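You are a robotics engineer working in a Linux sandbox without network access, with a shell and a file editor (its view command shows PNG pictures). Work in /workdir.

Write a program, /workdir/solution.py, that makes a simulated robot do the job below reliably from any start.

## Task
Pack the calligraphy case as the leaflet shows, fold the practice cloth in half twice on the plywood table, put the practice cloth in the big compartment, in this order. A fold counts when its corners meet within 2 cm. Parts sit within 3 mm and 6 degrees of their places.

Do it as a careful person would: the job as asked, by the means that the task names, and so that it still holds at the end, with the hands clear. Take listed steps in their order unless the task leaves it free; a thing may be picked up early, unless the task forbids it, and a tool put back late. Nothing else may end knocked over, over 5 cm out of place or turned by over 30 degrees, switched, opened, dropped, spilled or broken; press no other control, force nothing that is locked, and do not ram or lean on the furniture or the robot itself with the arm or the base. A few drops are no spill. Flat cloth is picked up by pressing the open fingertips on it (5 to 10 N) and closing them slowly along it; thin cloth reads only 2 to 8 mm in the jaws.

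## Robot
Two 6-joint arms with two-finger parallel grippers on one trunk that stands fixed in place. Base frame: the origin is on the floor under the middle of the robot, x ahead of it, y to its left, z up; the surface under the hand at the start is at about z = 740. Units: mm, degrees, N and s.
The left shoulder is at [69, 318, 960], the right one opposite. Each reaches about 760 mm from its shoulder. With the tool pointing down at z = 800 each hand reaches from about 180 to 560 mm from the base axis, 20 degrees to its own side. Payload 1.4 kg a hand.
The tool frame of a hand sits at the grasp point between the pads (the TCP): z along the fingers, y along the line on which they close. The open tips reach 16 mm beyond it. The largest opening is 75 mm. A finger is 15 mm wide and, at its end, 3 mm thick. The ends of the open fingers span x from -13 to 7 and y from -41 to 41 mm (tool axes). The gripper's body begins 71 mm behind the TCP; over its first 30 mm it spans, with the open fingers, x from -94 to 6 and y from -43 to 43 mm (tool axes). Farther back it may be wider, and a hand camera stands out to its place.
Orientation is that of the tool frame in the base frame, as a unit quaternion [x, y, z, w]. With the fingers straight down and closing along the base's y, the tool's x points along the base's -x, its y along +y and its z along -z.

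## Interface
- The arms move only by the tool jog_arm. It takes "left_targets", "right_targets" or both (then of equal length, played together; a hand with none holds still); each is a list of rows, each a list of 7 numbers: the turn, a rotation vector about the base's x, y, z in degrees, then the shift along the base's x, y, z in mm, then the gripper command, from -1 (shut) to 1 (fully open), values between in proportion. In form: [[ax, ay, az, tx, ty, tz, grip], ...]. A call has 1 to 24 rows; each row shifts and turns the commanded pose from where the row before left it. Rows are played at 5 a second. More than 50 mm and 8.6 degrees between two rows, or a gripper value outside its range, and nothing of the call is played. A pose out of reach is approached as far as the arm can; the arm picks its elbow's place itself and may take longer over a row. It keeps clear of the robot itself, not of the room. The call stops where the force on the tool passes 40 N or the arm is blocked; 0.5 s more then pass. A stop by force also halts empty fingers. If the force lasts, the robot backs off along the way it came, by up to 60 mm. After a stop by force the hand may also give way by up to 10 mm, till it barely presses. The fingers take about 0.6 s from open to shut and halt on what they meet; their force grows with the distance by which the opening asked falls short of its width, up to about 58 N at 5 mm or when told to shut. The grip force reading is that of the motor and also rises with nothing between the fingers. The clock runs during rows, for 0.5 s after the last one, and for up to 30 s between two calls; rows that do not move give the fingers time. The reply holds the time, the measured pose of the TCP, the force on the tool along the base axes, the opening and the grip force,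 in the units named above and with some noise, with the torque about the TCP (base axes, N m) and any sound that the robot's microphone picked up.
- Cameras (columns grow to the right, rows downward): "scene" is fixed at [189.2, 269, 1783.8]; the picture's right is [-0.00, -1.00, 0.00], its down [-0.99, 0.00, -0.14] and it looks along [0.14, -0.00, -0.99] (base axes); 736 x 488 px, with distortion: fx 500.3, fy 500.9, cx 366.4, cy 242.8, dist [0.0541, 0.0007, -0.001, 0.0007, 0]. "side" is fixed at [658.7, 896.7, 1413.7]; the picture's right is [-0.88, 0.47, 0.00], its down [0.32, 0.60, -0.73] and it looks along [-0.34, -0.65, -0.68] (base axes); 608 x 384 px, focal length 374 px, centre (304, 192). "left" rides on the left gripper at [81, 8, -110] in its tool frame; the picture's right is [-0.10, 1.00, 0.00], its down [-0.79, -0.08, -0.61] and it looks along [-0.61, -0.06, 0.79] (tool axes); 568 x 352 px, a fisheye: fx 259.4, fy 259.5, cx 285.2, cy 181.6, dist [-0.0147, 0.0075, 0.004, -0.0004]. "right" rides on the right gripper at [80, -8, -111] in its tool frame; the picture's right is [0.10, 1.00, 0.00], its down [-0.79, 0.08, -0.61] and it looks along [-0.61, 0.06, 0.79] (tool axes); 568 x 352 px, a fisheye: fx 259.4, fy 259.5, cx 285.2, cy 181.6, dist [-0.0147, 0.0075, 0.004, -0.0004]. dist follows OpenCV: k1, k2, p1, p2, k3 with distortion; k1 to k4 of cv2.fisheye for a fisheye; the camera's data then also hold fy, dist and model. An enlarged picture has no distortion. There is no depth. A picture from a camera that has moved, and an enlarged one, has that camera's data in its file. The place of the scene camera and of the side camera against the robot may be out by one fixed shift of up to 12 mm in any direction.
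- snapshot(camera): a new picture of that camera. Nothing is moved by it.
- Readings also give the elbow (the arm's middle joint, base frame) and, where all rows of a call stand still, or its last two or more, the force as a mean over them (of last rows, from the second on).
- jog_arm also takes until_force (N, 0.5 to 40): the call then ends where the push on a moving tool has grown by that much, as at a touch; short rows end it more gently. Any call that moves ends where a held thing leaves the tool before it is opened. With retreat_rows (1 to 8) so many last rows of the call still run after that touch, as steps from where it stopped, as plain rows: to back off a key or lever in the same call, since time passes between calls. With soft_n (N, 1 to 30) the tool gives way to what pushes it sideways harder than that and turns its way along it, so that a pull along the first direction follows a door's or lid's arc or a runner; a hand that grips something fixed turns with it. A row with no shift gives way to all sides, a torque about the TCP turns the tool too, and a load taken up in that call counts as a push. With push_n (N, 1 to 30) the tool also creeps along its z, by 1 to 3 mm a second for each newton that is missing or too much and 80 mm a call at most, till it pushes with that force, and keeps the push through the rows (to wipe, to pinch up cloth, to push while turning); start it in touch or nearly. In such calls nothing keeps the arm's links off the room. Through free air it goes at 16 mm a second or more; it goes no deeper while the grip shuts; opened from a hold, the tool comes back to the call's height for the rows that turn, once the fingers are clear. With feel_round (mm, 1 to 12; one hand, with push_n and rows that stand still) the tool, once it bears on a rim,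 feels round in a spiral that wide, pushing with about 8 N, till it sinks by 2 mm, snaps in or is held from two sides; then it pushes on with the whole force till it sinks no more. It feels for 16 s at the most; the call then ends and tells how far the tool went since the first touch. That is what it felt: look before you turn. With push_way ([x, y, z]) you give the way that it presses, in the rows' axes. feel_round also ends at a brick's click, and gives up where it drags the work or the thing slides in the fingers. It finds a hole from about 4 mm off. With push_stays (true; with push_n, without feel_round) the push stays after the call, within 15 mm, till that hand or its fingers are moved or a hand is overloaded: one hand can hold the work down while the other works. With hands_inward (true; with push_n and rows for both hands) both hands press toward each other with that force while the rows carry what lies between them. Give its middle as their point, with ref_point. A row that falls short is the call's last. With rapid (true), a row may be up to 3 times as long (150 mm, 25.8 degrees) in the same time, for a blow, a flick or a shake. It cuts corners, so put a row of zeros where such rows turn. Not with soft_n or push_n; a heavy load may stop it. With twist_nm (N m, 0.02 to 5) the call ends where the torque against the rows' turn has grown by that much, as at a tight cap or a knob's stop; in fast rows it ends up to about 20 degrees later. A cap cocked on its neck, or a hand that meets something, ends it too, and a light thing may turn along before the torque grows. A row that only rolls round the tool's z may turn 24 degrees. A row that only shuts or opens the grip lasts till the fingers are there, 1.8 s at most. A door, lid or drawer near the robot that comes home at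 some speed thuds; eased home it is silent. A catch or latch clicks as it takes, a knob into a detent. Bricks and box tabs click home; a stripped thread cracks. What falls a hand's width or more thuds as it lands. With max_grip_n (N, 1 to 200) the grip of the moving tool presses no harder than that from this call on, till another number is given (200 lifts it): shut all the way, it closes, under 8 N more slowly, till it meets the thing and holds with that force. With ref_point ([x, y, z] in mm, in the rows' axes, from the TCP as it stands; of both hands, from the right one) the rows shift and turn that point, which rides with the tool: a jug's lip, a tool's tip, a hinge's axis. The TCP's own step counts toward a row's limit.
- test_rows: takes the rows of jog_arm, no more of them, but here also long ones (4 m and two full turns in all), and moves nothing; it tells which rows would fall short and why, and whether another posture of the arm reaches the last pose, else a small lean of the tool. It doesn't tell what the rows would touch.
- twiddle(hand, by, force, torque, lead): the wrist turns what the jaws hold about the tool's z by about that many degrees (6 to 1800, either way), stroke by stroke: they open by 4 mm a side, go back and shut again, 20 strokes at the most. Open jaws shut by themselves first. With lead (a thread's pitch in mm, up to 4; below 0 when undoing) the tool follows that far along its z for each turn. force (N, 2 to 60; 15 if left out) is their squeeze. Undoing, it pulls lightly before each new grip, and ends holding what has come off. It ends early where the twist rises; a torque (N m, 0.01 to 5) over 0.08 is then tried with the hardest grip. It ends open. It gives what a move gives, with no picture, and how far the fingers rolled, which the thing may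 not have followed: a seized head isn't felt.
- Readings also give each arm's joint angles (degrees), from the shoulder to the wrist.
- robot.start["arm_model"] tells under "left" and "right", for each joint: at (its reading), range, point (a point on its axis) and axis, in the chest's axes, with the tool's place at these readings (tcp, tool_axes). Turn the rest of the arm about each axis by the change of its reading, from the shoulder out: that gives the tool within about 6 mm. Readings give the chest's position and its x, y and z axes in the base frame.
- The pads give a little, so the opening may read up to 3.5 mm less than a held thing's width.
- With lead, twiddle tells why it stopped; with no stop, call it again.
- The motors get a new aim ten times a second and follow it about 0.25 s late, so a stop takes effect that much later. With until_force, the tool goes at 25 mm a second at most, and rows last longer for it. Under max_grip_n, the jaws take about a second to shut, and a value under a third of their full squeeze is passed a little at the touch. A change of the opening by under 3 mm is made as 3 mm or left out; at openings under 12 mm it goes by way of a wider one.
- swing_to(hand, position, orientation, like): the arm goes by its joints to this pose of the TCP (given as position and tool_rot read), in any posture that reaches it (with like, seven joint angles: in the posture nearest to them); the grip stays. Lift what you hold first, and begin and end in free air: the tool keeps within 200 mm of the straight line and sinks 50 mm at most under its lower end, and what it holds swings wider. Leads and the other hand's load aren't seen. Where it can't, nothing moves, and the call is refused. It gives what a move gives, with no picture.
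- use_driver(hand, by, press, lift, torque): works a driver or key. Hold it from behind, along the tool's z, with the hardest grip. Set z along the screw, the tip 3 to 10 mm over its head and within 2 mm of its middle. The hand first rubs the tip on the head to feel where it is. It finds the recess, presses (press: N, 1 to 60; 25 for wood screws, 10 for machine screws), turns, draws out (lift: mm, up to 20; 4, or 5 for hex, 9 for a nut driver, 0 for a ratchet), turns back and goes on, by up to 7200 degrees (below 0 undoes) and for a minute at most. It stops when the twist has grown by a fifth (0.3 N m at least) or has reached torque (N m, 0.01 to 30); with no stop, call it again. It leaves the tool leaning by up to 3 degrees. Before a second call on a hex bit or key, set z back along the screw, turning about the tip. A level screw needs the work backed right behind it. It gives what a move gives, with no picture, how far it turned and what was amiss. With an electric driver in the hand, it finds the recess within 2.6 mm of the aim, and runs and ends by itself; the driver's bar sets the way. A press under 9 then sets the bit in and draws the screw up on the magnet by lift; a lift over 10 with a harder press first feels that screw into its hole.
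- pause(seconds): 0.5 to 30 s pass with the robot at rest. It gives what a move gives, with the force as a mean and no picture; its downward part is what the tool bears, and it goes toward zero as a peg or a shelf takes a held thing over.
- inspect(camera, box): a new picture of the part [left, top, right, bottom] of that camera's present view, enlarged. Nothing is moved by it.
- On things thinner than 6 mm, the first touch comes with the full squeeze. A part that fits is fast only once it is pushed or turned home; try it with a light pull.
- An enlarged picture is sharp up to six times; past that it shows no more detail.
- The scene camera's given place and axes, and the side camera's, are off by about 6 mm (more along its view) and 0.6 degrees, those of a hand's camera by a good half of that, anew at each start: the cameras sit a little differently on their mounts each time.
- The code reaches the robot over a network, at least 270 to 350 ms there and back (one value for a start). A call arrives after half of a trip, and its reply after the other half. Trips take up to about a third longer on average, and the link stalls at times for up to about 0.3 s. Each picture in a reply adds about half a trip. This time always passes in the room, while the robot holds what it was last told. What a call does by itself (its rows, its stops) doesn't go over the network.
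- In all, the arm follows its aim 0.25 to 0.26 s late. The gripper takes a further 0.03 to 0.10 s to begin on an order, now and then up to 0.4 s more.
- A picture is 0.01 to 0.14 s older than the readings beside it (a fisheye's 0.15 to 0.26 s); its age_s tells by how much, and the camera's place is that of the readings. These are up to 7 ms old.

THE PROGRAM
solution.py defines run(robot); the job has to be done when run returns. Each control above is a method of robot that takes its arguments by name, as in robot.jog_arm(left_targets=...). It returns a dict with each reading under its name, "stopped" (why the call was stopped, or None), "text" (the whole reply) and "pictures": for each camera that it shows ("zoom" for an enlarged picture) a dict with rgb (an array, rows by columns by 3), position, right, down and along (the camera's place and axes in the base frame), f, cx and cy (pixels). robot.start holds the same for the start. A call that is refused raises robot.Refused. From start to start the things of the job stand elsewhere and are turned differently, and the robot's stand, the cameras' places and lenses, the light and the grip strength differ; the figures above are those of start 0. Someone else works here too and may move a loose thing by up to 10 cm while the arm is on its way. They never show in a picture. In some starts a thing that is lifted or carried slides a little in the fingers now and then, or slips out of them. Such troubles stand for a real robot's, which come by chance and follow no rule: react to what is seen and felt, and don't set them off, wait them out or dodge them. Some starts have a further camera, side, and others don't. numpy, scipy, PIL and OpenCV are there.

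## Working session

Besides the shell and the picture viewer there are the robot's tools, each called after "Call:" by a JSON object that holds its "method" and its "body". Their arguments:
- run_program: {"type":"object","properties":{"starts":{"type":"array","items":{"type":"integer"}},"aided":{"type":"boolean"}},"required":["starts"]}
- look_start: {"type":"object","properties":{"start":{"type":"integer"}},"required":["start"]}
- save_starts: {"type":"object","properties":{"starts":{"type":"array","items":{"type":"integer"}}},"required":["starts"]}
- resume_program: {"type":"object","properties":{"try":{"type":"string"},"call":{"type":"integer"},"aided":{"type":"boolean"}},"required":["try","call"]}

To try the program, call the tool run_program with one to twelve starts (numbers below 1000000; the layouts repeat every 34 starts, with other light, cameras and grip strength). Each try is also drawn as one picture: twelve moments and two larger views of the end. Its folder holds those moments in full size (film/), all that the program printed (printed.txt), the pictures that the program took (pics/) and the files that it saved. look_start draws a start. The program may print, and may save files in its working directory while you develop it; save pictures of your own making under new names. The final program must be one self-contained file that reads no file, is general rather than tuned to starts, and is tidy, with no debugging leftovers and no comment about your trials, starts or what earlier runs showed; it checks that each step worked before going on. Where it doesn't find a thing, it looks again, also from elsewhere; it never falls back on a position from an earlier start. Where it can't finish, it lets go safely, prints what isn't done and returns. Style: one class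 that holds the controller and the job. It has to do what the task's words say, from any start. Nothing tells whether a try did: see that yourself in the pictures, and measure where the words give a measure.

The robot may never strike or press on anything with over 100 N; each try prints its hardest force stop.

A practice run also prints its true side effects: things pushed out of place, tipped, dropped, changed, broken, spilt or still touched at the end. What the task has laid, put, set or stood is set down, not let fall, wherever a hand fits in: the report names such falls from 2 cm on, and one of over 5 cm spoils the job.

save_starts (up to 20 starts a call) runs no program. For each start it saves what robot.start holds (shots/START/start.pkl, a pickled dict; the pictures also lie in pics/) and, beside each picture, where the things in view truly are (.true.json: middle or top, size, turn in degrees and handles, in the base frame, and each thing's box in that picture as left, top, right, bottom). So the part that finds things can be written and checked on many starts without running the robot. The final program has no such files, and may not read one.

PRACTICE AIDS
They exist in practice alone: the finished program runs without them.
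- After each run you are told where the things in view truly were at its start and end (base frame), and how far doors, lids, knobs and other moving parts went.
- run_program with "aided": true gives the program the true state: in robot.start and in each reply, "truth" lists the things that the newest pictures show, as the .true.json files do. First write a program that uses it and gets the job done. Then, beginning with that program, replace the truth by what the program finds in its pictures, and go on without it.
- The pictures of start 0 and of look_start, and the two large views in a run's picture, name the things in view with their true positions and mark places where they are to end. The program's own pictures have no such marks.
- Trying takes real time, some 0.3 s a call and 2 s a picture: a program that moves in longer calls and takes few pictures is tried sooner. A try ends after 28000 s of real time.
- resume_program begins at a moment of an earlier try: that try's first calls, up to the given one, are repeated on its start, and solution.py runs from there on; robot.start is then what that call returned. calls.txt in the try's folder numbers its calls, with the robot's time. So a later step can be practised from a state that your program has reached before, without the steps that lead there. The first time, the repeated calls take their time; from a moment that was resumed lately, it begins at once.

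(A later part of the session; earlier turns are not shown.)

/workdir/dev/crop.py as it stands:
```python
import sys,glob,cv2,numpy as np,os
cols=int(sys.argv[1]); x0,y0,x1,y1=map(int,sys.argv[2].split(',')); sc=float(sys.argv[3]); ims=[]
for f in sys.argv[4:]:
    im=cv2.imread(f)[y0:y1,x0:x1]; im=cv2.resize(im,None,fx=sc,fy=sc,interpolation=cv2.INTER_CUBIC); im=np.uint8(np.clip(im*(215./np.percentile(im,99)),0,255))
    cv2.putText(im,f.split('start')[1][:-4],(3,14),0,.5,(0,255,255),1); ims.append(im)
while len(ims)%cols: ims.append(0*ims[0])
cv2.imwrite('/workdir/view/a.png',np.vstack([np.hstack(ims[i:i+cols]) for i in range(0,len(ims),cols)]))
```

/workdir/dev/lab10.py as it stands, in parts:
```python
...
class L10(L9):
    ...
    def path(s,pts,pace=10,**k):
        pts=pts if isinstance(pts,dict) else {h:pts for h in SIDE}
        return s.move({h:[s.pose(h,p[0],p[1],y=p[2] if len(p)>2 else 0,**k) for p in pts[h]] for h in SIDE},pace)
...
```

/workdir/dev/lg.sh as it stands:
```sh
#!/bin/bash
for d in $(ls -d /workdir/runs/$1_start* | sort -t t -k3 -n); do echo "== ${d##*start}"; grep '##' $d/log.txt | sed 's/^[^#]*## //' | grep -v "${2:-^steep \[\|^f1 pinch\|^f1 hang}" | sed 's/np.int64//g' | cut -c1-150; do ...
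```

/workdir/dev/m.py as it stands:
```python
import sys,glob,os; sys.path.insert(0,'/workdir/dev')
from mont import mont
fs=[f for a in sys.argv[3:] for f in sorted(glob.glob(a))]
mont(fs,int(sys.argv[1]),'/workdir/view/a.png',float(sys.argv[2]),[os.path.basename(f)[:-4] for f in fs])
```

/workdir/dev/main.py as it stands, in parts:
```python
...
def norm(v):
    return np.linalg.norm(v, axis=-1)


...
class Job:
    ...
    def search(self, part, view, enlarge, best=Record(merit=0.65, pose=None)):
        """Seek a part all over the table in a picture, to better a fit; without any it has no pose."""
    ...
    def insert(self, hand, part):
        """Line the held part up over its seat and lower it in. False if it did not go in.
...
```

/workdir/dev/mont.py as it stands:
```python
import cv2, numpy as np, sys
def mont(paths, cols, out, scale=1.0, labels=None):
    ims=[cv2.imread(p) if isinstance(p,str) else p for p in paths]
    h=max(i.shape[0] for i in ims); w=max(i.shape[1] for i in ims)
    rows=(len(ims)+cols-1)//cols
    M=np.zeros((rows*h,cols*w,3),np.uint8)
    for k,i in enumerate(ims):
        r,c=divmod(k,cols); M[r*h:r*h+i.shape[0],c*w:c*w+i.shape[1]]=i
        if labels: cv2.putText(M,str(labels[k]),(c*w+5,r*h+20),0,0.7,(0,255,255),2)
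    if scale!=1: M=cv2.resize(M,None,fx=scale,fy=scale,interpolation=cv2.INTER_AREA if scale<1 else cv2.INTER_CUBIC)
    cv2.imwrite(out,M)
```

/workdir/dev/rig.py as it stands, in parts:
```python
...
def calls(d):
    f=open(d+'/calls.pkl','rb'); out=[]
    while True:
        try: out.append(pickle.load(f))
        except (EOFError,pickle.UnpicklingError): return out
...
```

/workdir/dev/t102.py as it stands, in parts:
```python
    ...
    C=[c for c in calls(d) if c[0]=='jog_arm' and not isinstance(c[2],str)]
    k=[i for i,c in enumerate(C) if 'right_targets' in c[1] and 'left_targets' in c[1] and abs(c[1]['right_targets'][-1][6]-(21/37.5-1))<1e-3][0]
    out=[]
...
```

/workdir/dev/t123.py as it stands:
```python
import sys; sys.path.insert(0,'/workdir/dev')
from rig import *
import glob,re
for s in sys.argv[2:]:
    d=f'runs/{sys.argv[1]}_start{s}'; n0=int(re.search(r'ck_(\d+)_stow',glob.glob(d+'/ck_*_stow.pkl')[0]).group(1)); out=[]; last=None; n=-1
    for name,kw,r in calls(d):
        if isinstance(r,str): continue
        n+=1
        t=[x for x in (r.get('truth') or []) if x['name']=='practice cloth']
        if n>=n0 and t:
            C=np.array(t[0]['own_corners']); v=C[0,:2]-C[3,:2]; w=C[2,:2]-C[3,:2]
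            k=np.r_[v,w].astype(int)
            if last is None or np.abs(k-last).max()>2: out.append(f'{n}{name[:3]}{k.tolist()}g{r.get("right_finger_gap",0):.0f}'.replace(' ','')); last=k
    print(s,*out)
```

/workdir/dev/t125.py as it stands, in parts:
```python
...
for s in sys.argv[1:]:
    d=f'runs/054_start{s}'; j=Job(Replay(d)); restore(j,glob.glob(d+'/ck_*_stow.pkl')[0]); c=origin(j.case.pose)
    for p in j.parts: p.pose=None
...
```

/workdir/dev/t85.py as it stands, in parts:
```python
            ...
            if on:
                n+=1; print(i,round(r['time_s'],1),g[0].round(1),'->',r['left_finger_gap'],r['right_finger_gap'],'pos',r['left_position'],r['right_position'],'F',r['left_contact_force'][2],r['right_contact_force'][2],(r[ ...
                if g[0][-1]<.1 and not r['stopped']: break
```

```bash
cd /workdir; python dev/t123.py 055 17 51 31 43 77 105 41 42 85 81 130 65; ls runs/055_start17 runs/055_start17/film; cat dev/cl.py; cat dev/sol_full.py
```

```text
17 88ins[11,-8,-3,-10]g0 95jog[11,7,8,-7]g20 96jog[-1,13,10,4]g20 97jog[-12,5,2,10]g20 111jog[-14,0,1,11]g12 112jog[-18,-3,0,2]g12 113jog[-17,-5,2,8]g12 116jog[-19,-9,1,8]g20
51 87ins[10,-4,-3,-3]g0 94jog[8,8,2,-4]g20 95jog[-3,10,5,-1]g20 96jog[-11,2,3,3]g20 110jog[-12,-3,2,4]g11 112jog[-16,-6,2,-1]g11 113jog[-16,-6,3,9]g12
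31 91ins[12,-2,7,1]g0 97jog[7,9,3,6]g20 98jog[-5,10,-4,5]g20 99jog[-11,2,-6,0]g20 110jog[-13,-4,-6,-1]g10 113jog[-14,-4,-6,4]g10 115jog[-15,-2,-5,8]g10 116jog[-16,-5,-4,12]g10
43 89ins[8,-7,-3,-7]g0 96jog[9,7,4,-7]g20 97jog[-2,11,8,1]g20 98jog[-10,3,4,6]g20 108jog[-11,0,3,7]g10 111jog[-12,-2,3,10]g10 113jog[-16,-4,4,11]g10 114jog[-16,-6,4,18]g10
77 94ins[11,-2,-3,-4]g0 101jog[6,9,2,-4]g20 102jog[-5,9,5,0]g20 103jog[-11,0,2,4]g20 113jog[-10,-5,1,7]g4 116jog[-11,-5,3,11]g4 117jog[-10,-8,6,14]g4 118jog[-10,-8,9,8]g4 119jog[-14,-7,10,17]g4
105 87ins[10,-4,-4,-5]g0 93jog[7,7,2,-5]g20 94jog[-4,10,5,0]g20 95jog[-10,2,3,4]g20 106jog[-10,-2,3,4]g10 109jog[-11,-2,2,7]g10 111jog[-12,-3,2,3]g10 112jog[-19,-7,3,14]g8
41 88ins[6,-8,-3,-10]g0 94jog[10,3,8,-6]g20 95jog[2,9,9,3]g20 96jog[-6,7,3,10]g20 109jog[-9,-1,3,10]g9 112jog[-11,-2,3,15]g9 113jog[-19,-13,3,14]g9 114jog[-22,-12,6,15]g8 115jog[-24,-14,7,9]g9 118jog[-24,-17,6,11]g20
42 103ins[12,-8,-9,-8]g0 109jog[11,7,3,-12]g20 110jog[-2,12,11,-4]g20 111jog[-11,6,10,8]g20 126jog[-12,2,8,9]g4 127jog[-13,1,7,5]g4
85 88ins[10,-5,-1,3]g0 95jog[9,7,-3,0]g20 96jog[-1,12,-1,-2]g20 97jog[-10,5,1,-2]g20 108jog[-13,-4,1,-2]g6 111jog[-15,-7,0,-2]g6 113jog[-21,-4,0,-1]g6 114jog[-21,-17,0,-1]g6
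81 89ins[9,-7,1,1]g0 95jog[9,6,0,2]g20 96jog[-1,11,-2,1]g20 97jog[-9,5,-1,-1]g20 109jog[-10,2,-2,-2]g10 113jog[-12,-2,-2,0]g10 115jog[-18,-19,-3,1]g4 117jog[-19,-16,-3,1]g20
130 91ins[12,-1,2,2]g0 98jog[5,15,0,3]g20 99jog[-11,11,-3,1]g20 100jog[-16,-3,-2,-1]g20 115jog[-17,-8,-4,-2]g11 116jog[-20,-2,-6,-1]g11 117jog[-20,-10,-7,1]g11
65 146ins[12,-2,3,7]g0 152jog[7,10,-5,6]g20 153jog[-5,12,-7,-1]g20 154jog[-12,1,-3,-7]g20 166jog[-12,-2,-3,-7]g7 169jog[-13,-6,-3,-7]g7 170jog[-18,-12,-3,-7]g7 171jog[-19,-6,-3,-3]g7 172jog[-20,-18,-3,-3]g7
runs/055_start17:
calls.pkl
calls.txt
ck_88_stow.pkl
film
film.png
log.txt
pics
printed.txt
solution.py
x00_cloth.png
x01_f1row.png
x02_f1row.png
x03_f1row.png
x04_f1row.png
x05_f1row.png
x06_f1row.png
x07_cloth.png
x08_cloth.png
x09_open.png
x10_shut.png
x11_cloth.png

runs/055_start17/film:
00_0s.png
01_18s.png
02_35s.png
03_55s.png
04_71s.png
05_88s.png
06_117s.png
07_147s.png
08_175s.png
09_204s.png
10_238s.png
11_254s.png
"""cloth lab harness"""
from trace_ import *
import re
def start_number(): return int(re.search(r'start(\d+)',os.getcwd()).group(1))
def c_(a): return str(np.round(a).astype(int).tolist()).replace(' ','')
def angles(plan,k):
    out=[]
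    for h in SIDE:
        G=plan.frames[k]@plan.grips[h][k]; R=turn(Z,-heading(plan.frames[k][:3,0]))@G; z=R[:3,2]
        out+=[np.degrees(np.arcsin(-z[1]*SIDE[h])),np.degrees(np.arctan2(z[0],-z[2]))]
    return c_(out)
def about(plan): E=plan.frames[-1]; return f'c{plan.cost:.0f} end{c_(origin(E)[:2])}/{heading(E[:3,0]):.0f} sp{c_([-np.sign(plan.grips[h][0][1,0]) for h in SIDE])} {angles(plan,0)}{angles(plan,-5)}{angles(plan,-1)}'
class CL(Job):
    shots=0; tag='f1'; E=np.eye(4)
    def setup(s):
        for hand in SIDE: s.swing(hand, forward(hand, PARKED * [SIDE[hand], 1, 1, 1, 1, 1]))
        s.find_furniture(); T=s.robot.start['truth']; c=s.true('calligraphy case',T)
        s.tw=s.case.pose@inverse(shift([*c['centre'][:2],740])) if c else s.case.pose@inverse(shift([*(np.array(s.true('big compartment')['top'][:2])-(0,95)),740]))
        for h in ('right','left'): s.calibrate(h); s.park(h,20)
        from world import world
        for p,q in zip(s.parts,world(T,s.tw).parts): p.pose=q.pose
    def true(s,name,t=None):
        x=[x for x in (t or STATE.truth) if x['name']==name]; return x[0] if x else None
    def corners(s):
        s.robot.snapshot(camera='scene'); return apply(s.tw,s.true('practice cloth')['own_corners'])
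    def diff(s,C=None):
        C=s.corners() if C is None else C
        Q=apply(inverse(shift(origin(s.E))@turn(Z,heading(s.E[:3,0]))),C)[:,:2]
        return c_([Q[0]-Q[3],Q[1]-Q[2]]) if s.tag=='f1' else c_(Q[[0,2,1]]-Q[3])+f' spread {norm(C[:,None]-C).max():.0f}'
    def shot(s,tag,centre=None,width=480,cam='scene'):
        p=s.scene_view(centre,width).picture if cam=='scene' else s.robot.snapshot(camera=cam)['pictures'][cam]
        cv2.imwrite(f'x{s.shots:02d}_{tag}.png',p['rgb'][:,:,::-1]); s.shots+=1
    def shots2(s,tag):
        for h in SIDE: s.shot(s.tag+tag+'_'+h,cam=h)
    def hand_view(s,hand):
        v=Job.hand_view(s,hand); STATE.view=v; return v
    def gaps(s): return [s.arms[h].gap for h in SIDE]
def keepview(tag):
    j=STATE.job; cv2.imwrite(f'x{j.shots:02d}_{j.tag}{tag}.png',STATE.view.picture['rgb'][:,:,::-1]); j.shots+=1
def po(r,view,frame,lines,*a): STATE.meas.append(f'x{r.offset:.1f}'+(f'g{r.gather:.0f}' if a else '')+f'({r.score:.2f})'); keepview('row' if a else 'aim')
after(M,'print_offset',po); STATE.meas=[]

def said():
    m=' '.join(STATE.meas); STATE.meas=[]; return m
def guard(robot,work,cls=CL):
    j=cls(Recorder(robot)); STATE.job=j
    try: work(j)
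    except Exception as e: log(traceback.format_exc()); print('FAILED',repr(e)[:100])
import sys; sys.path.insert(0,'/workdir/dev')
from full_ import *
```

```bash
cd /workdir; cat > dev/t126.py <<'E'
import sys; sys.path.insert(0,'/workdir/dev')
from rig import *
import glob,re
for s in sys.argv[2:]:
    d=f'runs/{sys.argv[1]}_start{s}'; n0=int(re.search(r'ck_(\d+)_stow',glob.glob(d+'/ck_*_stow.pkl')[0]).group(1)); n=-1; print('==',s); on=False
    for name,kw,r in calls(d):
        if isinstance(r,str): continue
        n+=1
        t=[x for x in (r.get('truth') or []) if x['name']=='practice cloth']
        if n>=n0 and t and 'right_targets' in kw:
            C=np.array(t[0]['own_corners'])
            print(n,len(kw['right_targets']),np.round(r['right_position']).astype(int).tolist(),'g%.1f'%r['right_finger_gap'],'c3',C[3].round().astype(int).tolist(),*[str((C[k]-C[3]).round().astype(int).tolist()).replace(' ','') for k in (0,2,1)])
E
python dev/t126.py 055 17 85 65
```

```text
== 17
102 21 [376, 70, 834] g35.6 c3 [295, 222, 744] [-12,6,2] [2,10,-1] [4,8,-3]
104 9 [381, 82, 771] g35.6 c3 [295, 222, 744] [-12,6,2] [2,10,-1] [4,8,-3]
105 7 [382, 103, 768] g35.6 c3 [295, 222, 744] [-12,6,2] [2,10,-1] [4,8,-3]
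107 10 [383, 119, 760] g12.0 c3 [292, 227, 744] [-12,5,2] [2,10,-1] [4,8,-3]
109 1 [383, 119, 760] g12.0 c3 [292, 227, 744] [-12,6,2] [2,11,-1] [4,8,-3]
110 5 [381, 112, 776] g12.0 c3 [293, 225, 744] [-12,3,2] [1,10,-1] [3,8,-3]
111 19 [365, 0, 821] g12.0 c3 [275, 78, 744] [-14,0,1] [1,11,-1] [3,9,-3]
112 19 [350, -139, 816] g12.0 c3 [273, -25, 757] [-18,-3,5] [0,2,-14] [2,1,-16]
113 19 [347, -199, 765] g12.0 c3 [271, -74, 748] [-17,-5,0] [2,8,-1] [3,8,-3]
114 2 [348, -198, 772] g12.0 c3 [271, -77, 748] [-18,-4,0] [1,8,-1] [2,8,-3]
115 3 [349, -197, 773] g19.6 c3 [271, -76, 748] [-17,-7,-1] [1,8,-1] [2,8,-3]
116 10 [348, -212, 872] g19.6 c3 [271, -76, 748] [-19,-9,-2] [1,8,-1] [2,8,-3]
117 13 [238, -514, 996] g19.6 c3 [271, -76, 748] [-19,-9,-2] [1,8,-1] [2,8,-3]
== 85
102 20 [368, 61, 831] g36.5 c3 [299, 226, 744] [-11,5,2] [1,-2,-1] [2,-4,-3]
105 9 [376, 75, 772] g36.5 c3 [299, 226, 744] [-11,5,2] [1,-2,-1] [2,-4,-3]
106 8 [377, 101, 768] g36.5 c3 [299, 226, 744] [-11,5,2] [1,-2,-1] [2,-4,-3]
108 10 [379, 115, 760] g6.4 c3 [299, 239, 744] [-13,-4,1] [1,-2,-1] [3,-4,-3]
110 1 [379, 115, 760] g6.4 c3 [299, 239, 744] [-13,-4,1] [1,-2,-1] [3,-4,-3]
111 5 [377, 104, 774] g6.1 c3 [300, 233, 744] [-15,-7,1] [0,-2,-1] [2,-5,-3]
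112 19 [366, -4, 820] g6.1 c3 [286, 94, 744] [-15,-8,1] [1,-2,-1] [3,-4,-3]
113 19 [351, -139, 817] g6.1 c3 [275, -27, 743] [-21,-4,19] [0,-1,-1] [1,-2,-2]
114 19 [347, -197, 767] g6.4 c3 [272, -67, 748] [-21,-17,-2] [0,-1,-1] [0,-2,-3]
115 2 [349, -196, 774] g6.4 c3 [271, -71, 748] [-21,-18,-2] [0,-2,-1] [1,-2,-3]
116 3 [349, -196, 774] g20.2 c3 [271, -71, 748] [-21,-16,-2] [0,-1,-1] [1,-2,-3]
117 10 [350, -211, 876] g20.2 c3 [271, -71, 748] [-21,-16,-2] [0,-1,-1] [1,-2,-3]
118 13 [235, -517, 997] g20.2 c3 [271, -71, 748] [-21,-16,-2] [0,-1,-1] [1,-2,-3]
== 65
159 13 [529, -181, 914] g36.5 c3 [333, 324, 743] [-12,1,0] [-2,-7,-1] [0,-7,-2]
160 13 [400, 169, 846] g36.5 c3 [333, 324, 743] [-12,1,0] [-2,-7,-1] [0,-7,-2]
163 9 [403, 184, 782] g36.5 c3 [333, 324, 743] [-12,1,0] [-2,-7,-1] [0,-7,-2]
164 9 [405, 208, 780] g36.5 c3 [333, 324, 743] [-12,1,0] [-2,-7,-1] [0,-7,-2]
166 10 [404, 222, 771] g7.4 c3 [334, 338, 743] [-12,-2,2] [-3,-7,-1] [-1,-7,-2]
168 1 [404, 223, 772] g7.2 c3 [334, 338, 743] [-12,-1,2] [-3,-7,-1] [-1,-6,-2]
169 5 [403, 213, 785] g7.2 c3 [335, 337, 744] [-13,-6,2] [-3,-7,-2] [-1,-6,-3]
170 19 [423, 103, 830] g7.2 c3 [353, 200, 744] [-18,-12,-1] [-3,-7,-2] [-1,-7,-3]
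171 19 [446, -36, 821] g7.2 c3 [374, 75, 742] [-19,-6,19] [-3,-3,2] [-2,-4,-1]
172 19 [447, -94, 772] g7.2 c3 [373, 36, 748] [-20,-18,-2] [-3,-3,-1] [-2,-3,-3]
173 2 [447, -94, 780] g7.2 c3 [373, 34, 748] [-20,-17,-2] [-3,-3,-1] [-2,-3,-3]
174 3 [447, -93, 781] g19.9 c3 [373, 35, 748] [-20,-17,-3] [-3,-4,-1] [-2,-4,-3]
175 10 [446, -111, 880] g19.9 c3 [373, 34, 748] [-20,-16,-3] [-3,-3,-1] [-2,-3,-3]
176 16 [245, -529, 996] g19.9 c3 [373, 34, 748] [-20,-16,-3] [-3,-3,-1] [-2,-3,-3]
```

```bash
cd /workdir; python dev/m.py 4 0.7 'runs/055_start17/x08*' 'runs/055_start17/x09*' 'runs/055_start17/x10*' 'runs/055_start17/x11*' 'runs/055_start85/x*cloth.png' 2>&1 | tail -3; ls runs/055_start85 | head -30
```

```text
calls.pkl
calls.txt
ck_88_stow.pkl
film
film.png
log.txt
pics
printed.txt
solution.py
x00_cloth.png
x01_f1row.png
x02_f1row.png
x03_f1row.png
x04_f1row.png
x05_f1row.png
x06_f1row.png
x07_cloth.png
x08_cloth.png
x09_open.png
x10_shut.png
x11_cloth.png
```

```bash
cd /workdir; python dev/m.py 4 0.65 'runs/055_start17/x08*' 'runs/055_start17/x09*' 'runs/055_start17/x10*' 'runs/055_start17/x11*' 'runs/055_start85/x08*' 'runs/055_start85/x09*' 'runs/055_start85/x10*' 'runs/055_start85/x11*' 'runs/055_start81/x08*' 'runs/055_start81/x09*' 'runs/055_start81/x10*' 'runs/055_start81/x11*'
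```

```text
(no output)
```

View /workdir/view/a.png

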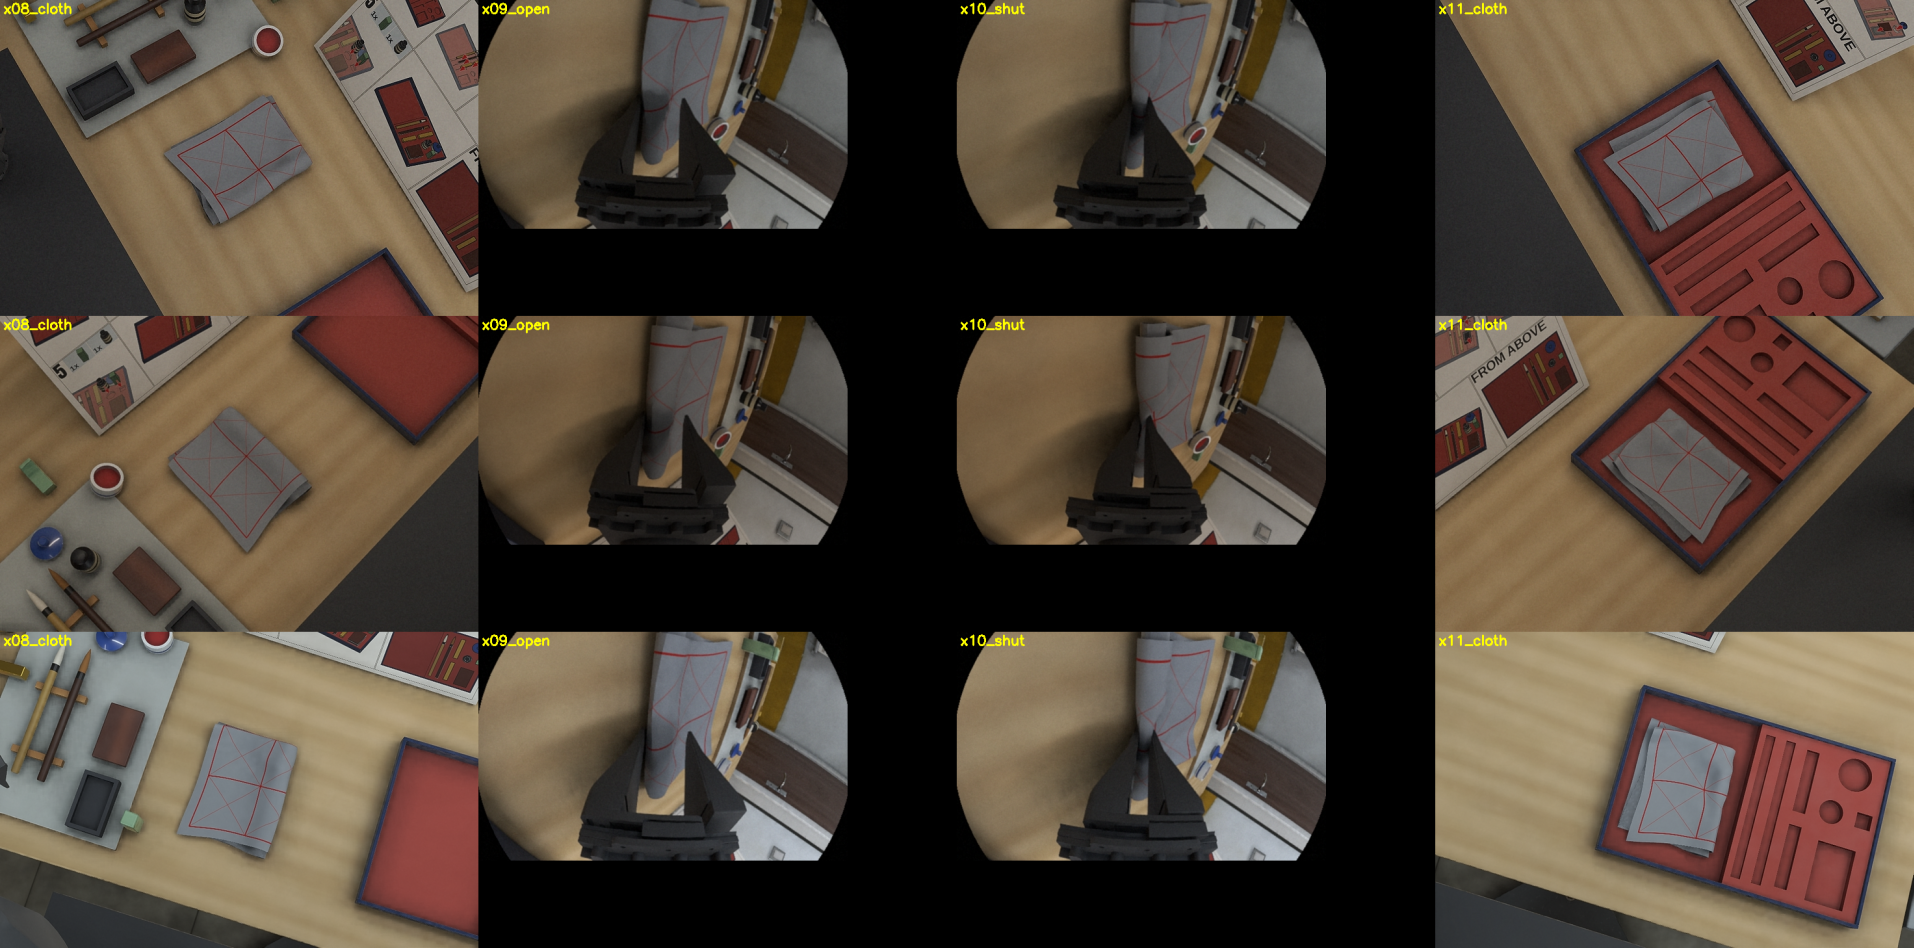

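```bash
cd /workdir; for i in $(seq 3 31); do echo "--- lab$i: $(grep -h -m3 '"""\|^#' dev/lab$i.py | tr '\n' ' ' | cut -c1-230) :: $(grep -o 'def [a-z_0-9]*' dev/lab$i.py | cut -c5- | tr '\n' ' ' | cut -c1-200)"; done; for r in runs/0[2-5]*; do echo ${r%%_*}; done | uniq -c | tr '\n' ' '
```

```text
--- lab3:  :: c rub carry2 see setup 
--- lab4:         """slide: world vector per mm of closing; roll: extra roll (deg) about pivots[h] over the closing"""         """A: anchor frame (inner fingers), inward=+-1 along its x. frames: later anchor frames."""  :: rub2 handle xy 
--- lab5:     """closed-finger frames: A pinch edge, E open edge at the end"""  :: xy flatz doubling rub3 tips grab drop double rub3 pressed opening 
--- lab6:  :: swept at grab free double fold1 fold2 bottom stow guard 
--- lab7:         """F crease frame, E last frame, d direction of laying along x"""  :: rel lay grab fold1 fold2 stow guard 
--- lab8:  :: route_ finish lay fold1 fold2 cycle guard 
--- lab9:         """pinch at F, hang over the start of the lay that ends at E"""         """x: way along the lay from the nominal edge"""  :: c_ hold diff pose path trial up even steep start1 start2 done 
--- lab10:  :: keyed hold rise path trial steep fold_one start2 carry 
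--- lab11:     """x of the lower and of the upper layer's edge"""  :: profile open_edge find_cloth fold_one start2 
--- lab12:  :: lined postures2 duet2 run_plan way lay2 up2 start3 find_cloth free2 drag even 
--- lab13:  :: low start3 lay2 free2 carry2 
--- lab14:  :: first pressed stroke loose net 
--- lab15:  :: frames_for first again shot 
--- lab16:  :: flat rub first second stow 
--- lab17:  :: flat postures rub plan1 plan_flip first off flip spine carry2 spine_frame second stow 
--- lab18:  :: pinch1 pressing first plan_flip edge_plan scoop_plan grab carry2 find_spine variant second stow 
--- lab19:  :: first field solo flip_plan flip find_roll roll_plan carry1 stow_end 
--- lab20:         """close or open while pressing; way = shift of the hands meanwhile"""  :: rub2 rowcheck pinch1 first flip quarter both_plan take_roll carry3 
--- lab21:         """left hand takes the right end of the spine and turns it over to the left"""  :: pinch1 first flip outline deep unflip tow_frames tow tow_roll tow_edge 
--- lab22:  :: sc pin set_gap state whole 
--- lab23:  :: let_go move whole 
--- lab24:  :: pin state let_go note folded probe 
--- lab25:  :: flip 
--- lab26:  :: rel flip_way pinches lay flips work run 
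--- lab27:  :: rub straddle run 
--- lab28:  :: laying2 rel pinch lay flip work run 
--- lab29:  :: rel pinch flip stow work run 
--- lab30:  :: pop resume tow slim d trial sg run 
--- lab31:     """mixin: traces the cloth work"""  :: st truec d keep scene_view pinch smooth find_cloth turn_round scoop let_go move work run 
      6 runs/020       1 runs/021       6 runs/022       4 runs/023       4 runs/024       4 runs/025       4 runs/026       4 runs/027       4 runs/028       4 runs/029       4 runs/030       4 runs/031       8 runs/032       6 runs/033       8 runs/034       8 runs/035       8 runs/036       8 runs/037       8 runs/038       6 runs/039       8 runs/040       8 runs/041       8 runs/042       8 runs/043       8 runs/044       8 runs/045       8 runs/046       8 runs/047      10 runs/048      10 runs/049       1 runs/050      12 runs/051      12 runs/052       1 runs/053      12 runs/054      12 runs/055 
```

```bash
cd /workdir; dev/lg.sh 055 'xxxx' | grep '==\|f1' | paste -sd' ' | sed 's/== /\n/g'; cat dev/lab30.py | head -80
```

```text
17 f1 [5,2] [-1,2] 
31 f1 [6,4] [-3,3] 
41 f1 [-2,6] [0,5] 
42 f1 [6,2] [0,2] 
43 f1 [7,2] [-1,3] 
51 f1 [3,2] [-2,2] 
65 f1 [5,-3] [-2,-1] 
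77 f1 [3,4] [1,4] 
81 f1 [5,2] [0,2] 
85 f1 [6,3] [-1,2] 
105 f1 [4,2] [-2,3] 
130 f1 [6,2] [-1,2]
from cl import *
import glob
def pop():
    L=open('/workdir/dev/queue.txt').read().strip().split('\n'); open('/workdir/dev/queue.txt','w').write('\n'.join(L[1:])+'\n'); return eval('dict(%s)'%L[0])
def resume(robot,cls,run,tag,more):
    d=f'/workdir/runs/{run}_start{start_number()}'; f=glob.glob(d+f'/ck_*_{tag}.pkl')[0]; n=int(re.search(r'ck_(\d+)_',f).group(1))
    h=Hybrid(robot,d,n+more); j=STATE.job=cls(h); restore(j,f); j.robot=h
    k=0;m=0
    while m<n:
        k+=1; m+=not isinstance(h.old.c[k][2],str)
    h.old.k=k; STATE.n=n; return j
def tow(crease, case, depth, roll, gap):
    end, hold = case @ shift((0, 42, 5)) @ turn(Z, 90), scooping(crease, depth, roll, gap)
    far, aside, _ = origin(inverse(end) @ hold)
    out = np.r_[far - 12, np.linspace(far - 45, 100, 4), 55, 22, 7, 0]
    up = np.r_[46, np.full(4, 70), 62, 36, 18, 9]
    left = np.clip((out - 100) / (far - 112), 0, 1)
    way = (end @ shift(np.c_[out, aside * left, up]) @ turn(Z, heading((inverse(end) @ crease)[:3, X]) * left)
           @ turn(Y, -np.interp(out, (7, 22, far-100, far-12), (32, 46, 46, min(roll,55)))))
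    return np.array([hold, lift(15) @ hold, *way])
_hp=M.hand_points
def slim(gap,opening=0.0):
    p,k=_hp(gap,opening); p=p.copy(); m=p[:,2]==-64; q=p[m].copy(); q[:,2]=-101; p[m,1]*=43/62; p[m,2]=-71; p=np.vstack([p,q])
    return p,np.interp(-p[:, 2], (-16, 60), (0.3, 4))
class L30(CL):
    def d(s): C=s.corners(); return c_((C[[0,2,1]]-C[3])[:,:2])+f's{norm(C[:,None]-C).max():.0f}'
    def trial(s,depth=6,roll=46,gap=32,along=0,follow=0):
        s.shot('f2',origin(s.cloth.frame),320); goal = origin(s.cloth.frame).copy(); goal[Y] = s.case.pose[Y, 3] + 395
        s.turn_round(s.cloth, 180, goal); out=[s.d()]
        crease = crease_between(*near_side(s.cloth, s.cloth.frame @ turn(Z, 90), (-40, 40)))@shift((0,-along,0))
        M.hand_points=slim
        plan = s.solo('right', tow(crease, s.case.pose@shift((along,0,0)), depth, roll, gap), s.keep_out())
        old=s.set_gap
        def sg(hand,g,rows=1,**k):
            if g==0:
                out.append(s.d()); s.shot('open',cam='right')
                if follow:
                    way=unit(crease[:3,X]*(1,1,0)); T=s.tool('right')
                    return s.move({'right':[shift(follow*way*k/3)@T for k in (1,2,3,3)]},50,{'right':np.r_[np.linspace(gap/37.5-1,-1,4)[1:],-1,-1]})
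            return old(hand,g,rows,**k)
        s.set_gap=sg
        out.append('gap %.1f'%s.scoop(plan,gap)); out.append(s.d()); s.shot('shut',cam='right'); s.shot('shut',origin(crease),260)
        s.move({'right': [lift(2) @ s.tool('right'), *plan.path[1:]]}, 8); s.let_go(['right']); out.append(s.d())
        s.find_cloth(stowed=True); s.shot('in',origin(s.cloth.frame),320); print(*out,c_(s.cloth.size))
def run(robot):
    v=pop(); print(v); j=resume(robot,L30,'052','stow',14)
    try: j.trial(**v)
    except Exception as e: log(traceback.format_exc()); print('FAILED',repr(e)[:100])
```

```bash
cd /workdir; cat > dev/t127.py <<'E'
import sys; sys.path.insert(0,'/workdir/dev')
from rig import *
import glob,re
for s in sys.argv[2:]:
    d=f'runs/{sys.argv[1]}_start{s}'; n0=int(re.search(r'ck_(\d+)_stow',glob.glob(d+'/ck_*_stow.pkl')[0]).group(1)); n=-1; print('==',s); on=False
    for name,kw,r in calls(d):
        if isinstance(r,str): continue
        n+=1
        t=[x for x in (r.get('truth') or []) if x['name']=='practice cloth']
        if n0-22<=n<n0-2 and t and 'left_position' in r:
            C=np.array(t[0]['own_corners']); f=lambda v:str(np.round(v).astype(int).tolist()).replace(' ','')
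            print(n,len(kw.get('left_targets',[])),f(r['left_position']),'g%.0f/%.0f'%(r['left_finger_gap'],r['right_finger_gap']),'c3',f(C[3]),f(C[0]-C[3]),'c2',f(C[2]),f(C[1]-C[2]))
E
python dev/t127.py 055 85 81 51
```

```text
== 85
66 13 [412,243,936] g2/2 c3 [420,265,772] [-2,3,-9] c2 [429,-8,767] [-5,3,-1]
67 12 [559,247,923] g2/2 c3 [573,269,768] [-14,2,-15] c2 [559,-4,766] [-4,2,-8]
68 0 [559,248,923] g2/2 c3 [579,268,769] [-15,3,-16] c2 [559,-4,766] [-4,2,-8]
69 18 [464,248,871] g2/2 c3 [538,272,743] [1,2,-2] c2 [543,-1,743] [-2,3,-2]
70 17 [368,250,785] g2/2 c3 [514,272,743] [3,2,-2] c2 [517,-2,743] [-2,3,-2]
71 17 [317,250,759] g2/2 c3 [467,273,743] [6,2,-2] c2 [470,-1,743] [-1,3,-2]
72 0 [317,250,759] g2/2 c3 [467,272,743] [6,3,-2] c2 [470,-1,743] [-1,2,-2]
73 0 [317,250,759] g2/20 c3 [467,272,743] [6,3,-2] c2 [470,-1,743] [-1,2,-2]
74 0 [317,250,759] g2/20 c3 [467,272,743] [6,3,-2] c2 [470,-1,743] [-1,2,-2]
75 0 [316,250,759] g2/20 c3 [466,272,743] [6,3,-2] c2 [470,-1,743] [-1,2,-2]
76 20 [359,210,808] g2/20 c3 [464,272,743] [8,3,-2] c2 [470,-1,743] [-1,2,-2]
77 20 [377,135,830] g2/20 c3 [494,178,741] [2,61,21] c2 [470,-1,743] [-1,2,-2]
78 20 [362,58,819] g2/20 c3 [498,71,741] [9,11,0] c2 [470,-1,743] [-1,2,-2]
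79 20 [316,9,776] g2/20 c3 [472,-3,744] [12,-5,2] c2 [469,-2,742] [-1,2,-1]
80 15 [312,12,767] g2/20 c3 [466,-9,744] [10,-10,1] c2 [465,-6,743] [-1,2,-2]
81 14 [296,12,768] g2/20 c3 [449,-19,744] [8,-12,2] c2 [448,-17,743] [-1,3,-2]
82 2 [298,10,774] g2/20 c3 [448,-20,744] [8,-12,2] c2 [447,-17,743] [-1,2,-2]
83 3 [298,12,774] g20/20 c3 [449,-20,744] [10,-5,2] c2 [448,-17,743] [-2,2,-2]
84 10 [287,14,875] g20/20 c3 [449,-20,744] [10,-5,2] c2 [448,-17,743] [-2,2,-2]
85 24 [239,506,1002] g20/20 c3 [449,-20,744] [10,-5,2] c2 [448,-17,743] [-2,2,-2]
== 81
67 14 [438,330,938] g2/2 c3 [443,355,773] [-9,4,-7] c2 [460,83,769] [-17,3,-2]
68 13 [556,319,924] g2/2 c3 [583,345,771] [-27,1,-15] c2 [581,72,767] [-6,2,-6]
69 0 [557,320,924] g2/2 c3 [579,345,771] [-22,2,-15] c2 [578,72,767] [-8,2,-6]
70 21 [454,321,865] g2/2 c3 [537,348,743] [5,1,-2] c2 [548,75,742] [1,3,-1]
71 21 [351,320,775] g2/2 c3 [500,347,743] [5,1,-2] c2 [507,73,743] [0,3,-2]
72 20 [318,319,764] g2/2 c3 [469,347,743] [5,2,-2] c2 [472,73,743] [0,2,-2]
73 0 [318,319,764] g2/2 c3 [469,347,743] [5,2,-2] c2 [472,73,743] [0,2,-2]
74 0 [318,319,764] g2/20 c3 [469,347,743] [5,2,-2] c2 [472,73,743] [0,2,-2]
75 0 [318,319,764] g2/20 c3 [469,347,743] [5,2,-2] c2 [472,73,743] [0,2,-2]
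76 0 [319,320,764] g2/20 c3 [469,347,743] [5,2,-2] c2 [472,73,743] [0,2,-2]
77 20 [356,288,809] g2/20 c3 [467,347,743] [8,2,-2] c2 [472,73,743] [0,2,-2]
78 20 [377,215,830] g2/20 c3 [495,262,741] [-4,64,23] c2 [472,73,743] [0,2,-2]
79 20 [365,136,819] g2/20 c3 [501,153,741] [9,12,0] c2 [472,73,743] [0,2,-2]
80 20 [323,81,779] g2/20 c3 [478,78,744] [10,-6,0] c2 [471,73,743] [0,2,-2]
81 15 [312,83,768] g2/20 c3 [467,67,744] [7,-11,1] c2 [467,68,743] [0,3,-2]
82 15 [299,82,766] g2/20 c3 [454,63,744] [6,-12,0] c2 [455,64,743] [0,2,-2]
83 2 [301,80,774] g2/20 c3 [453,63,744] [7,-12,0] c2 [455,64,743] [0,2,-2]
84 3 [301,81,774] g20/20 c3 [454,63,744] [9,-7,1] c2 [455,64,743] [0,2,-2]
85 10 [285,82,873] g20/20 c3 [454,63,744] [9,-7,1] c2 [455,64,743] [0,2,-2]
86 23 [235,512,1004] g20/20 c3 [454,63,744] [9,-7,1] c2 [455,64,743] [0,2,-2]
== 51
65 13 [406,246,936] g2/2 c3 [405,264,768] [-2,4,-4] c2 [426,-7,768] [-19,2,0]
66 12 [544,268,920] g2/2 c3 [559,282,762] [-1,3,-11] c2 [562,9,769] [-5,4,-8]
67 0 [544,268,920] g2/2 c3 [561,282,762] [-16,3,-11] c2 [562,9,769] [-5,4,-8]
68 18 [448,267,870] g2/2 c3 [540,280,760] [2,-1,-5] c2 [533,14,742] [-4,4,-1]
69 17 [354,268,786] g2/2 c3 [492,278,770] [3,-2,-2] c2 [507,16,743] [-4,2,-2]
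70 17 [308,269,763] g2/2 c3 [460,287,743] [4,2,-2] c2 [459,14,743] [-2,2,-2]
71 0 [308,269,764] g2/2 c3 [460,287,743] [3,2,-2] c2 [459,14,743] [-2,2,-2]
72 0 [309,269,764] g2/20 c3 [460,287,743] [3,2,-2] c2 [459,14,743] [-2,2,-2]
73 0 [309,269,764] g2/20 c3 [460,287,743] [3,2,-2] c2 [459,14,743] [-2,2,-2]
74 0 [309,269,764] g2/20 c3 [460,287,743] [3,2,-2] c2 [459,14,743] [-2,2,-2]
75 20 [346,231,810] g2/20 c3 [456,287,743] [6,2,-2] c2 [459,13,743] [-2,2,-2]
76 20 [364,156,830] g2/20 c3 [485,200,741] [-5,64,24] c2 [459,14,743] [-2,1,-2]
77 20 [352,77,821] g2/20 c3 [489,88,741] [9,14,0] c2 [459,14,743] [-2,1,-2]
78 20 [307,28,778] g2/20 c3 [463,19,744] [12,-4,1] c2 [457,11,743] [-2,2,-2]
79 13 [297,26,766] g2/20 c3 [455,9,744] [9,-10,0] c2 [452,6,743] [-1,3,-2]
80 13 [289,31,769] g2/20 c3 [441,2,744] [9,-9,1] c2 [438,-2,743] [-1,3,-2]
81 2 [290,29,774] g2/20 c3 [440,1,744] [8,-8,1] c2 [437,-2,743] [-2,2,-2]
82 3 [290,28,776] g20/20 c3 [440,1,744] [10,-4,1] c2 [437,-2,743] [-2,2,-2]
83 10 [278,27,877] g20/20 c3 [440,1,744] [10,-4,1] c2 [437,-2,743] [-2,2,-2]
84 24 [239,508,1000] g20/20 c3 [440,1,744] [10,-4,1] c2 [437,-2,743] [-2,2,-2]
```

```bash
cd /workdir; python dev/crop.py 6 190,60,370,330 1.75 $(for s in 17 51 43 42 77 85; do ls runs/055_start$s/x*_open.png | tail -1; done) $(for s in 17 51 43 42 77 85; do ls runs/055_start$s/x*_shut.png | tail -1; done)
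```

```text
(no output)
```

View /workdir/view/a.png

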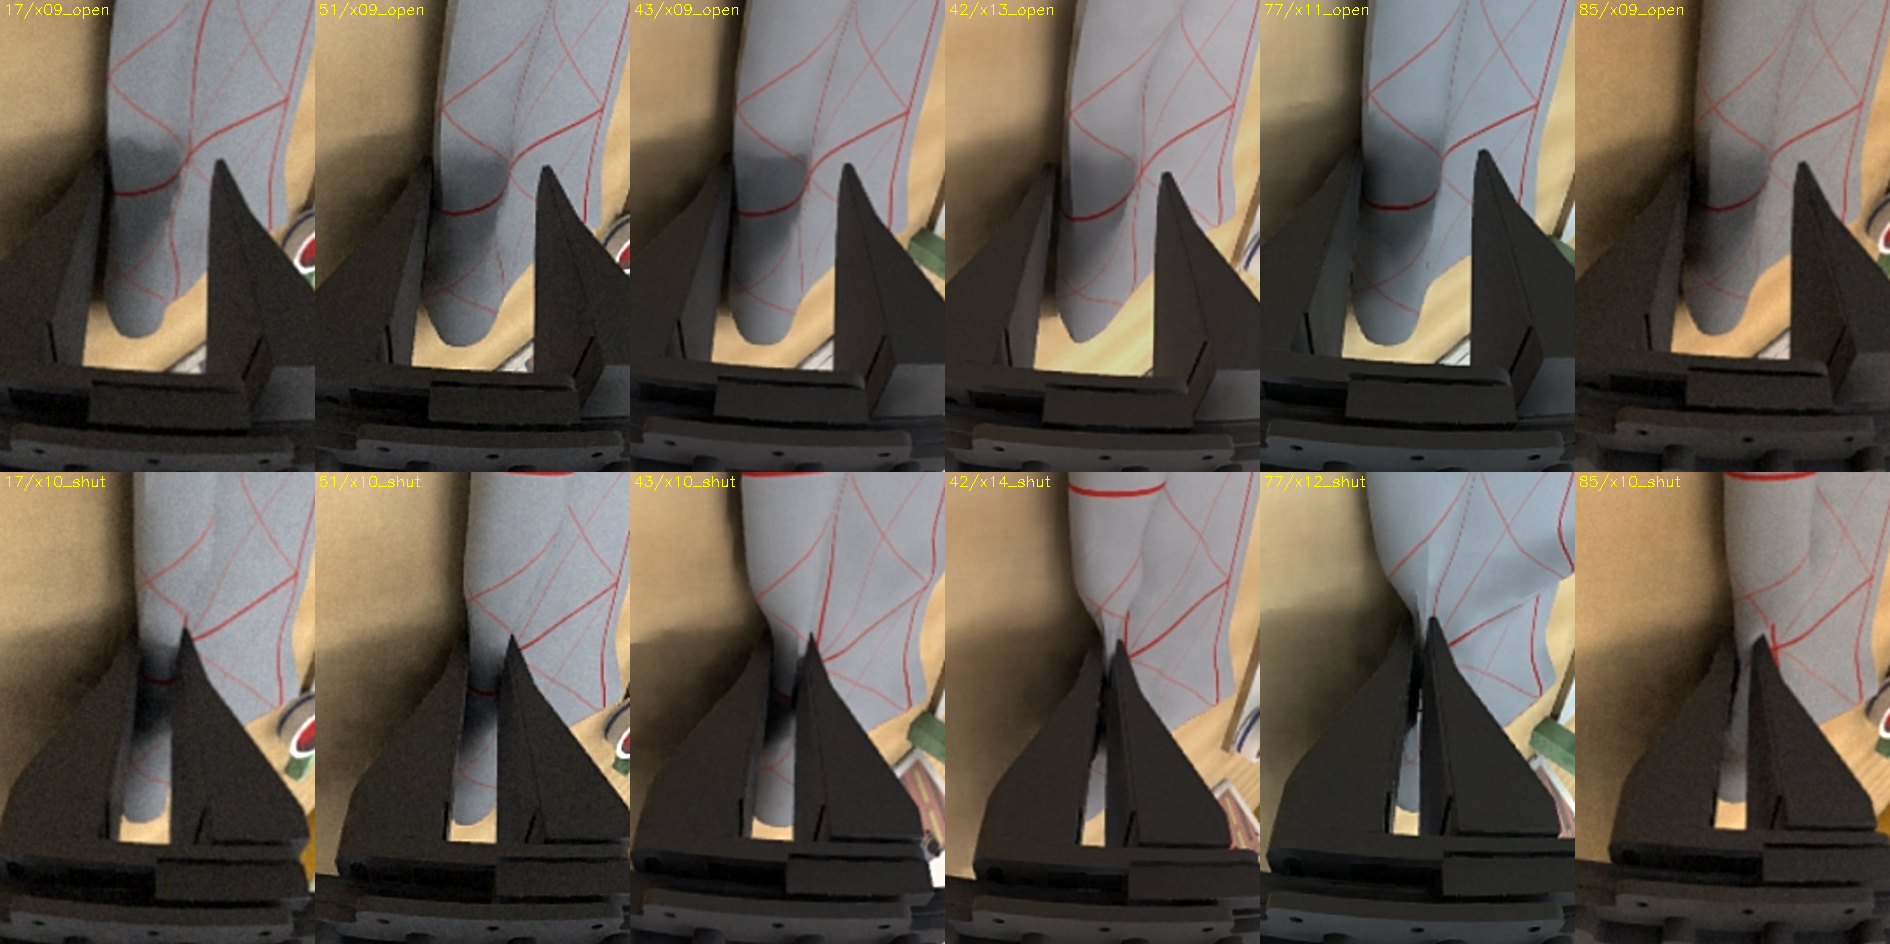

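```bash
cd /workdir; cat > dev/t128.py <<'E'
import sys; sys.path.insert(0,'/workdir/dev')
from rig import *
import glob,re
f=lambda v:str(np.round(v).astype(int).tolist()).replace(' ','')
def st(C): return np.r_[C[0,:2]-C[3,:2],C[2,:2]-C[3,:2],C[1,:2]-C[2,:2]]
for run in sys.argv[1:]:
  for d in sorted(glob.glob(f'runs/{run}_start*'),key=lambda d:int(d.split('start')[1])):
    g=glob.glob(d+'/ck_*_stow.pkl')
    if not g: continue
    n0=int(re.search(r'ck_(\d+)_stow',g[0]).group(1)); n=-1; seq=[]
    for name,kw,r in calls(d):
        if isinstance(r,str): continue
        n+=1
        t=[x for x in (r.get('truth') or []) if x['name']=='practice cloth']
        if n>=n0 and t and 'right_targets' in kw: seq.append((kw['right_targets'][-1][6],r['right_finger_gap'],np.array(t[0]['own_corners'])))
    k=[i for i,s in enumerate(seq) if s[0]<-0.95]
    if not k: print(d[5:],'no grip'); continue
    a,b,c=st(seq[k[0]-1][2]),st(seq[k[0]][2]),st(seq[-1][2]); sp=lambda C:norm(C[:,None]-C).max()
    print(d[5:].replace('start',''),'pre',f(-a),'%.0f'%sp(seq[k[0]-1][2]),'g%.0f>%.0f'%(seq[k[0]][1],seq[k[-1]][1]),'shut',f(a-b),'tow',f(b-c),'s%.0f'%sp(seq[-1][2]))
E
python dev/t128.py 049 051 052 054 055
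```

```text
052_17 pre [14,2,10,5,-2,2] 14 g8>3 shut [4,7,0,0,0,0] tow [6,8,-1,-2,0,0] s30
052_31 pre [2,-41,1,-27,3,2] 41 g4>4 shut [-2,3,0,0,0,0] tow [12,12,3,4,0,0] s29
052_41 pre [13,0,12,7,-1,3] 15 g3>3 shut [1,1,0,0,0,0] tow [0,0,0,-1,0,-1] s14
052_42 pre [13,-2,3,2,-1,4] 14 g3>3 shut [0,4,1,0,-1,0] tow [1,2,1,0,0,-3] s15
052_43 pre [12,2,12,10,-2,0] 16 g3>3 shut [0,0,-1,0,0,0] tow [3,6,-1,-1,0,1] s17
052_51 pre [12,-2,9,1,-3,2] 13 g3>3 shut [11,27,-1,-3,0,0] tow [7,5,-4,-5,0,2] s45
052_77 pre [13,3,9,7,-2,4] 13 g10>3 shut [0,0,0,0,1,0] tow [1,2,1,-1,-1,-3] s15
052_81 pre [4,-96,14,-76,-3,6] 96 g3>3 shut [-9,8,0,1,0,0] tow [13,-2,8,0,-1,-1] s90
052_85 pre [14,1,13,11,0,3] 19 g4>3 shut [0,1,0,0,-1,0] tow [3,6,-1,-1,1,-2] s19
052_105 pre [4,-94,24,-54,-1,6] 94 g3>3 shut [3,8,3,4,-1,1] tow [9,2,5,3,0,10] s86
052_130 pre [16,-2,15,5,-1,-2] 16 g3>3 shut [19,26,-1,1,0,0] tow [5,13,-2,-1,-1,0] s55
052_266 pre [15,-3,8,0,-3,0] 15 g3>3 shut [11,20,0,0,1,0] tow [8,9,3,1,-2,-1] s43
054_17 pre [7,-2,-5,-6,-2,5] 15 g4>4 shut [-3,2,1,0,-1,0] tow [0,3,-1,2,0,-2] s13
054_31 pre [16,-2,4,-4,1,0] 16 g4>4 shut [1,6,0,-1,-1,1] tow [0,1,-2,-12,1,0] s27
054_41 pre [4,-9,-3,-3,3,6] 13 g5>5 shut [7,15,-1,-3,0,1] tow [1,0,-7,-20,-1,-1] s39
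054_42 pre [9,-3,-15,-14,0,5] 26 g5>5 shut [2,5,1,-2,0,1] tow [3,6,-2,-5,0,1] s42
054_43 pre [9,0,-2,-4,-2,2] 14 g8>3 shut [0,1,1,1,-1,0] tow [6,2,-1,-2,1,1] s20
054_51 pre [9,-1,-1,5,-2,1] 15 g4>4 shut [0,1,0,0,0,0] tow [6,10,0,-2,0,1] s19
054_65 pre [13,-1,1,2,0,0] 13 g3>3 shut [1,0,0,0,0,0] tow [4,4,3,-1,0,1] s18
054_77 pre [8,1,-3,0,-3,2] 15 g9>4 shut [0,1,-1,0,1,0] tow [-1,4,1,0,0,-1] s14
054_81 pre [6,-4,-6,-4,0,4] 13 g11>11 shut [1,2,0,0,0,0] tow [8,5,4,-2,1,-3] s19
054_85 pre [7,-2,-3,1,-1,2] 13 g4>4 shut [17,27,0,0,1,0] tow [11,15,0,0,-2,-3] s57
054_105 pre [6,-18,-11,-7,3,6] 22 g4>4 shut [-1,1,0,0,0,0] tow [8,16,0,1,0,-1] s25
054_130 pre [5,-23,-5,-18,2,1] 24 g11>11 shut [2,3,1,-1,1,0] tow [9,26,0,1,-1,0] s31
055_17 pre [12,-6,-2,-10,-2,2] 17 g12>12 shut [0,1,0,0,0,0] tow [7,14,1,2,1,-2] s27
055_31 pre [11,-1,6,1,-2,3] 11 g10>10 shut [2,5,0,0,0,0] tow [3,1,-2,-13,0,0] s21
055_41 pre [6,-7,-3,-10,1,6] 10 g9>9 shut [3,8,0,0,-1,-1] tow [15,16,-3,-1,0,-5] s44
055_42 pre [12,-6,-9,-8,0,2] 21 g4>4 shut [-1,2,0,0,0,0] tow [2,5,2,3,0,-1] s21
055_43 pre [10,-3,-4,-6,0,2] 15 g10>10 shut [1,3,1,-1,-1,0] tow [5,5,-1,-12,1,2] s31
055_51 pre [11,-3,-3,-4,-1,3] 16 g12>12 shut [0,3,1,0,-1,0] tow [5,7,0,-5,0,-2] s25
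055_65 pre [12,-1,2,7,-2,0] 15 g7>7 shut [0,3,1,0,0,0] tow [8,14,0,-4,1,0] s26
055_77 pre [11,-1,-3,-4,1,4] 14 g4>4 shut [-1,6,2,-3,-1,-1] tow [3,2,-9,-11,0,-1] s34
055_81 pre [10,-5,1,1,0,2] 13 g10>4 shut [0,3,1,1,-1,0] tow [9,18,1,-3,0,-2] s25
055_85 pre [11,-5,-1,2,-1,2] 17 g6>6 shut [2,9,0,0,-1,0] tow [8,12,1,-1,1,-1] s26
055_105 pre [10,-2,-3,-4,-1,2] 15 g10>8 shut [0,4,0,0,-1,0] tow [8,7,1,-10,0,1] s30
055_130 pre [16,3,3,2,-1,2] 16 g11>11 shut [0,1,-1,0,0,0] tow [6,7,5,-3,1,-2] s25
```

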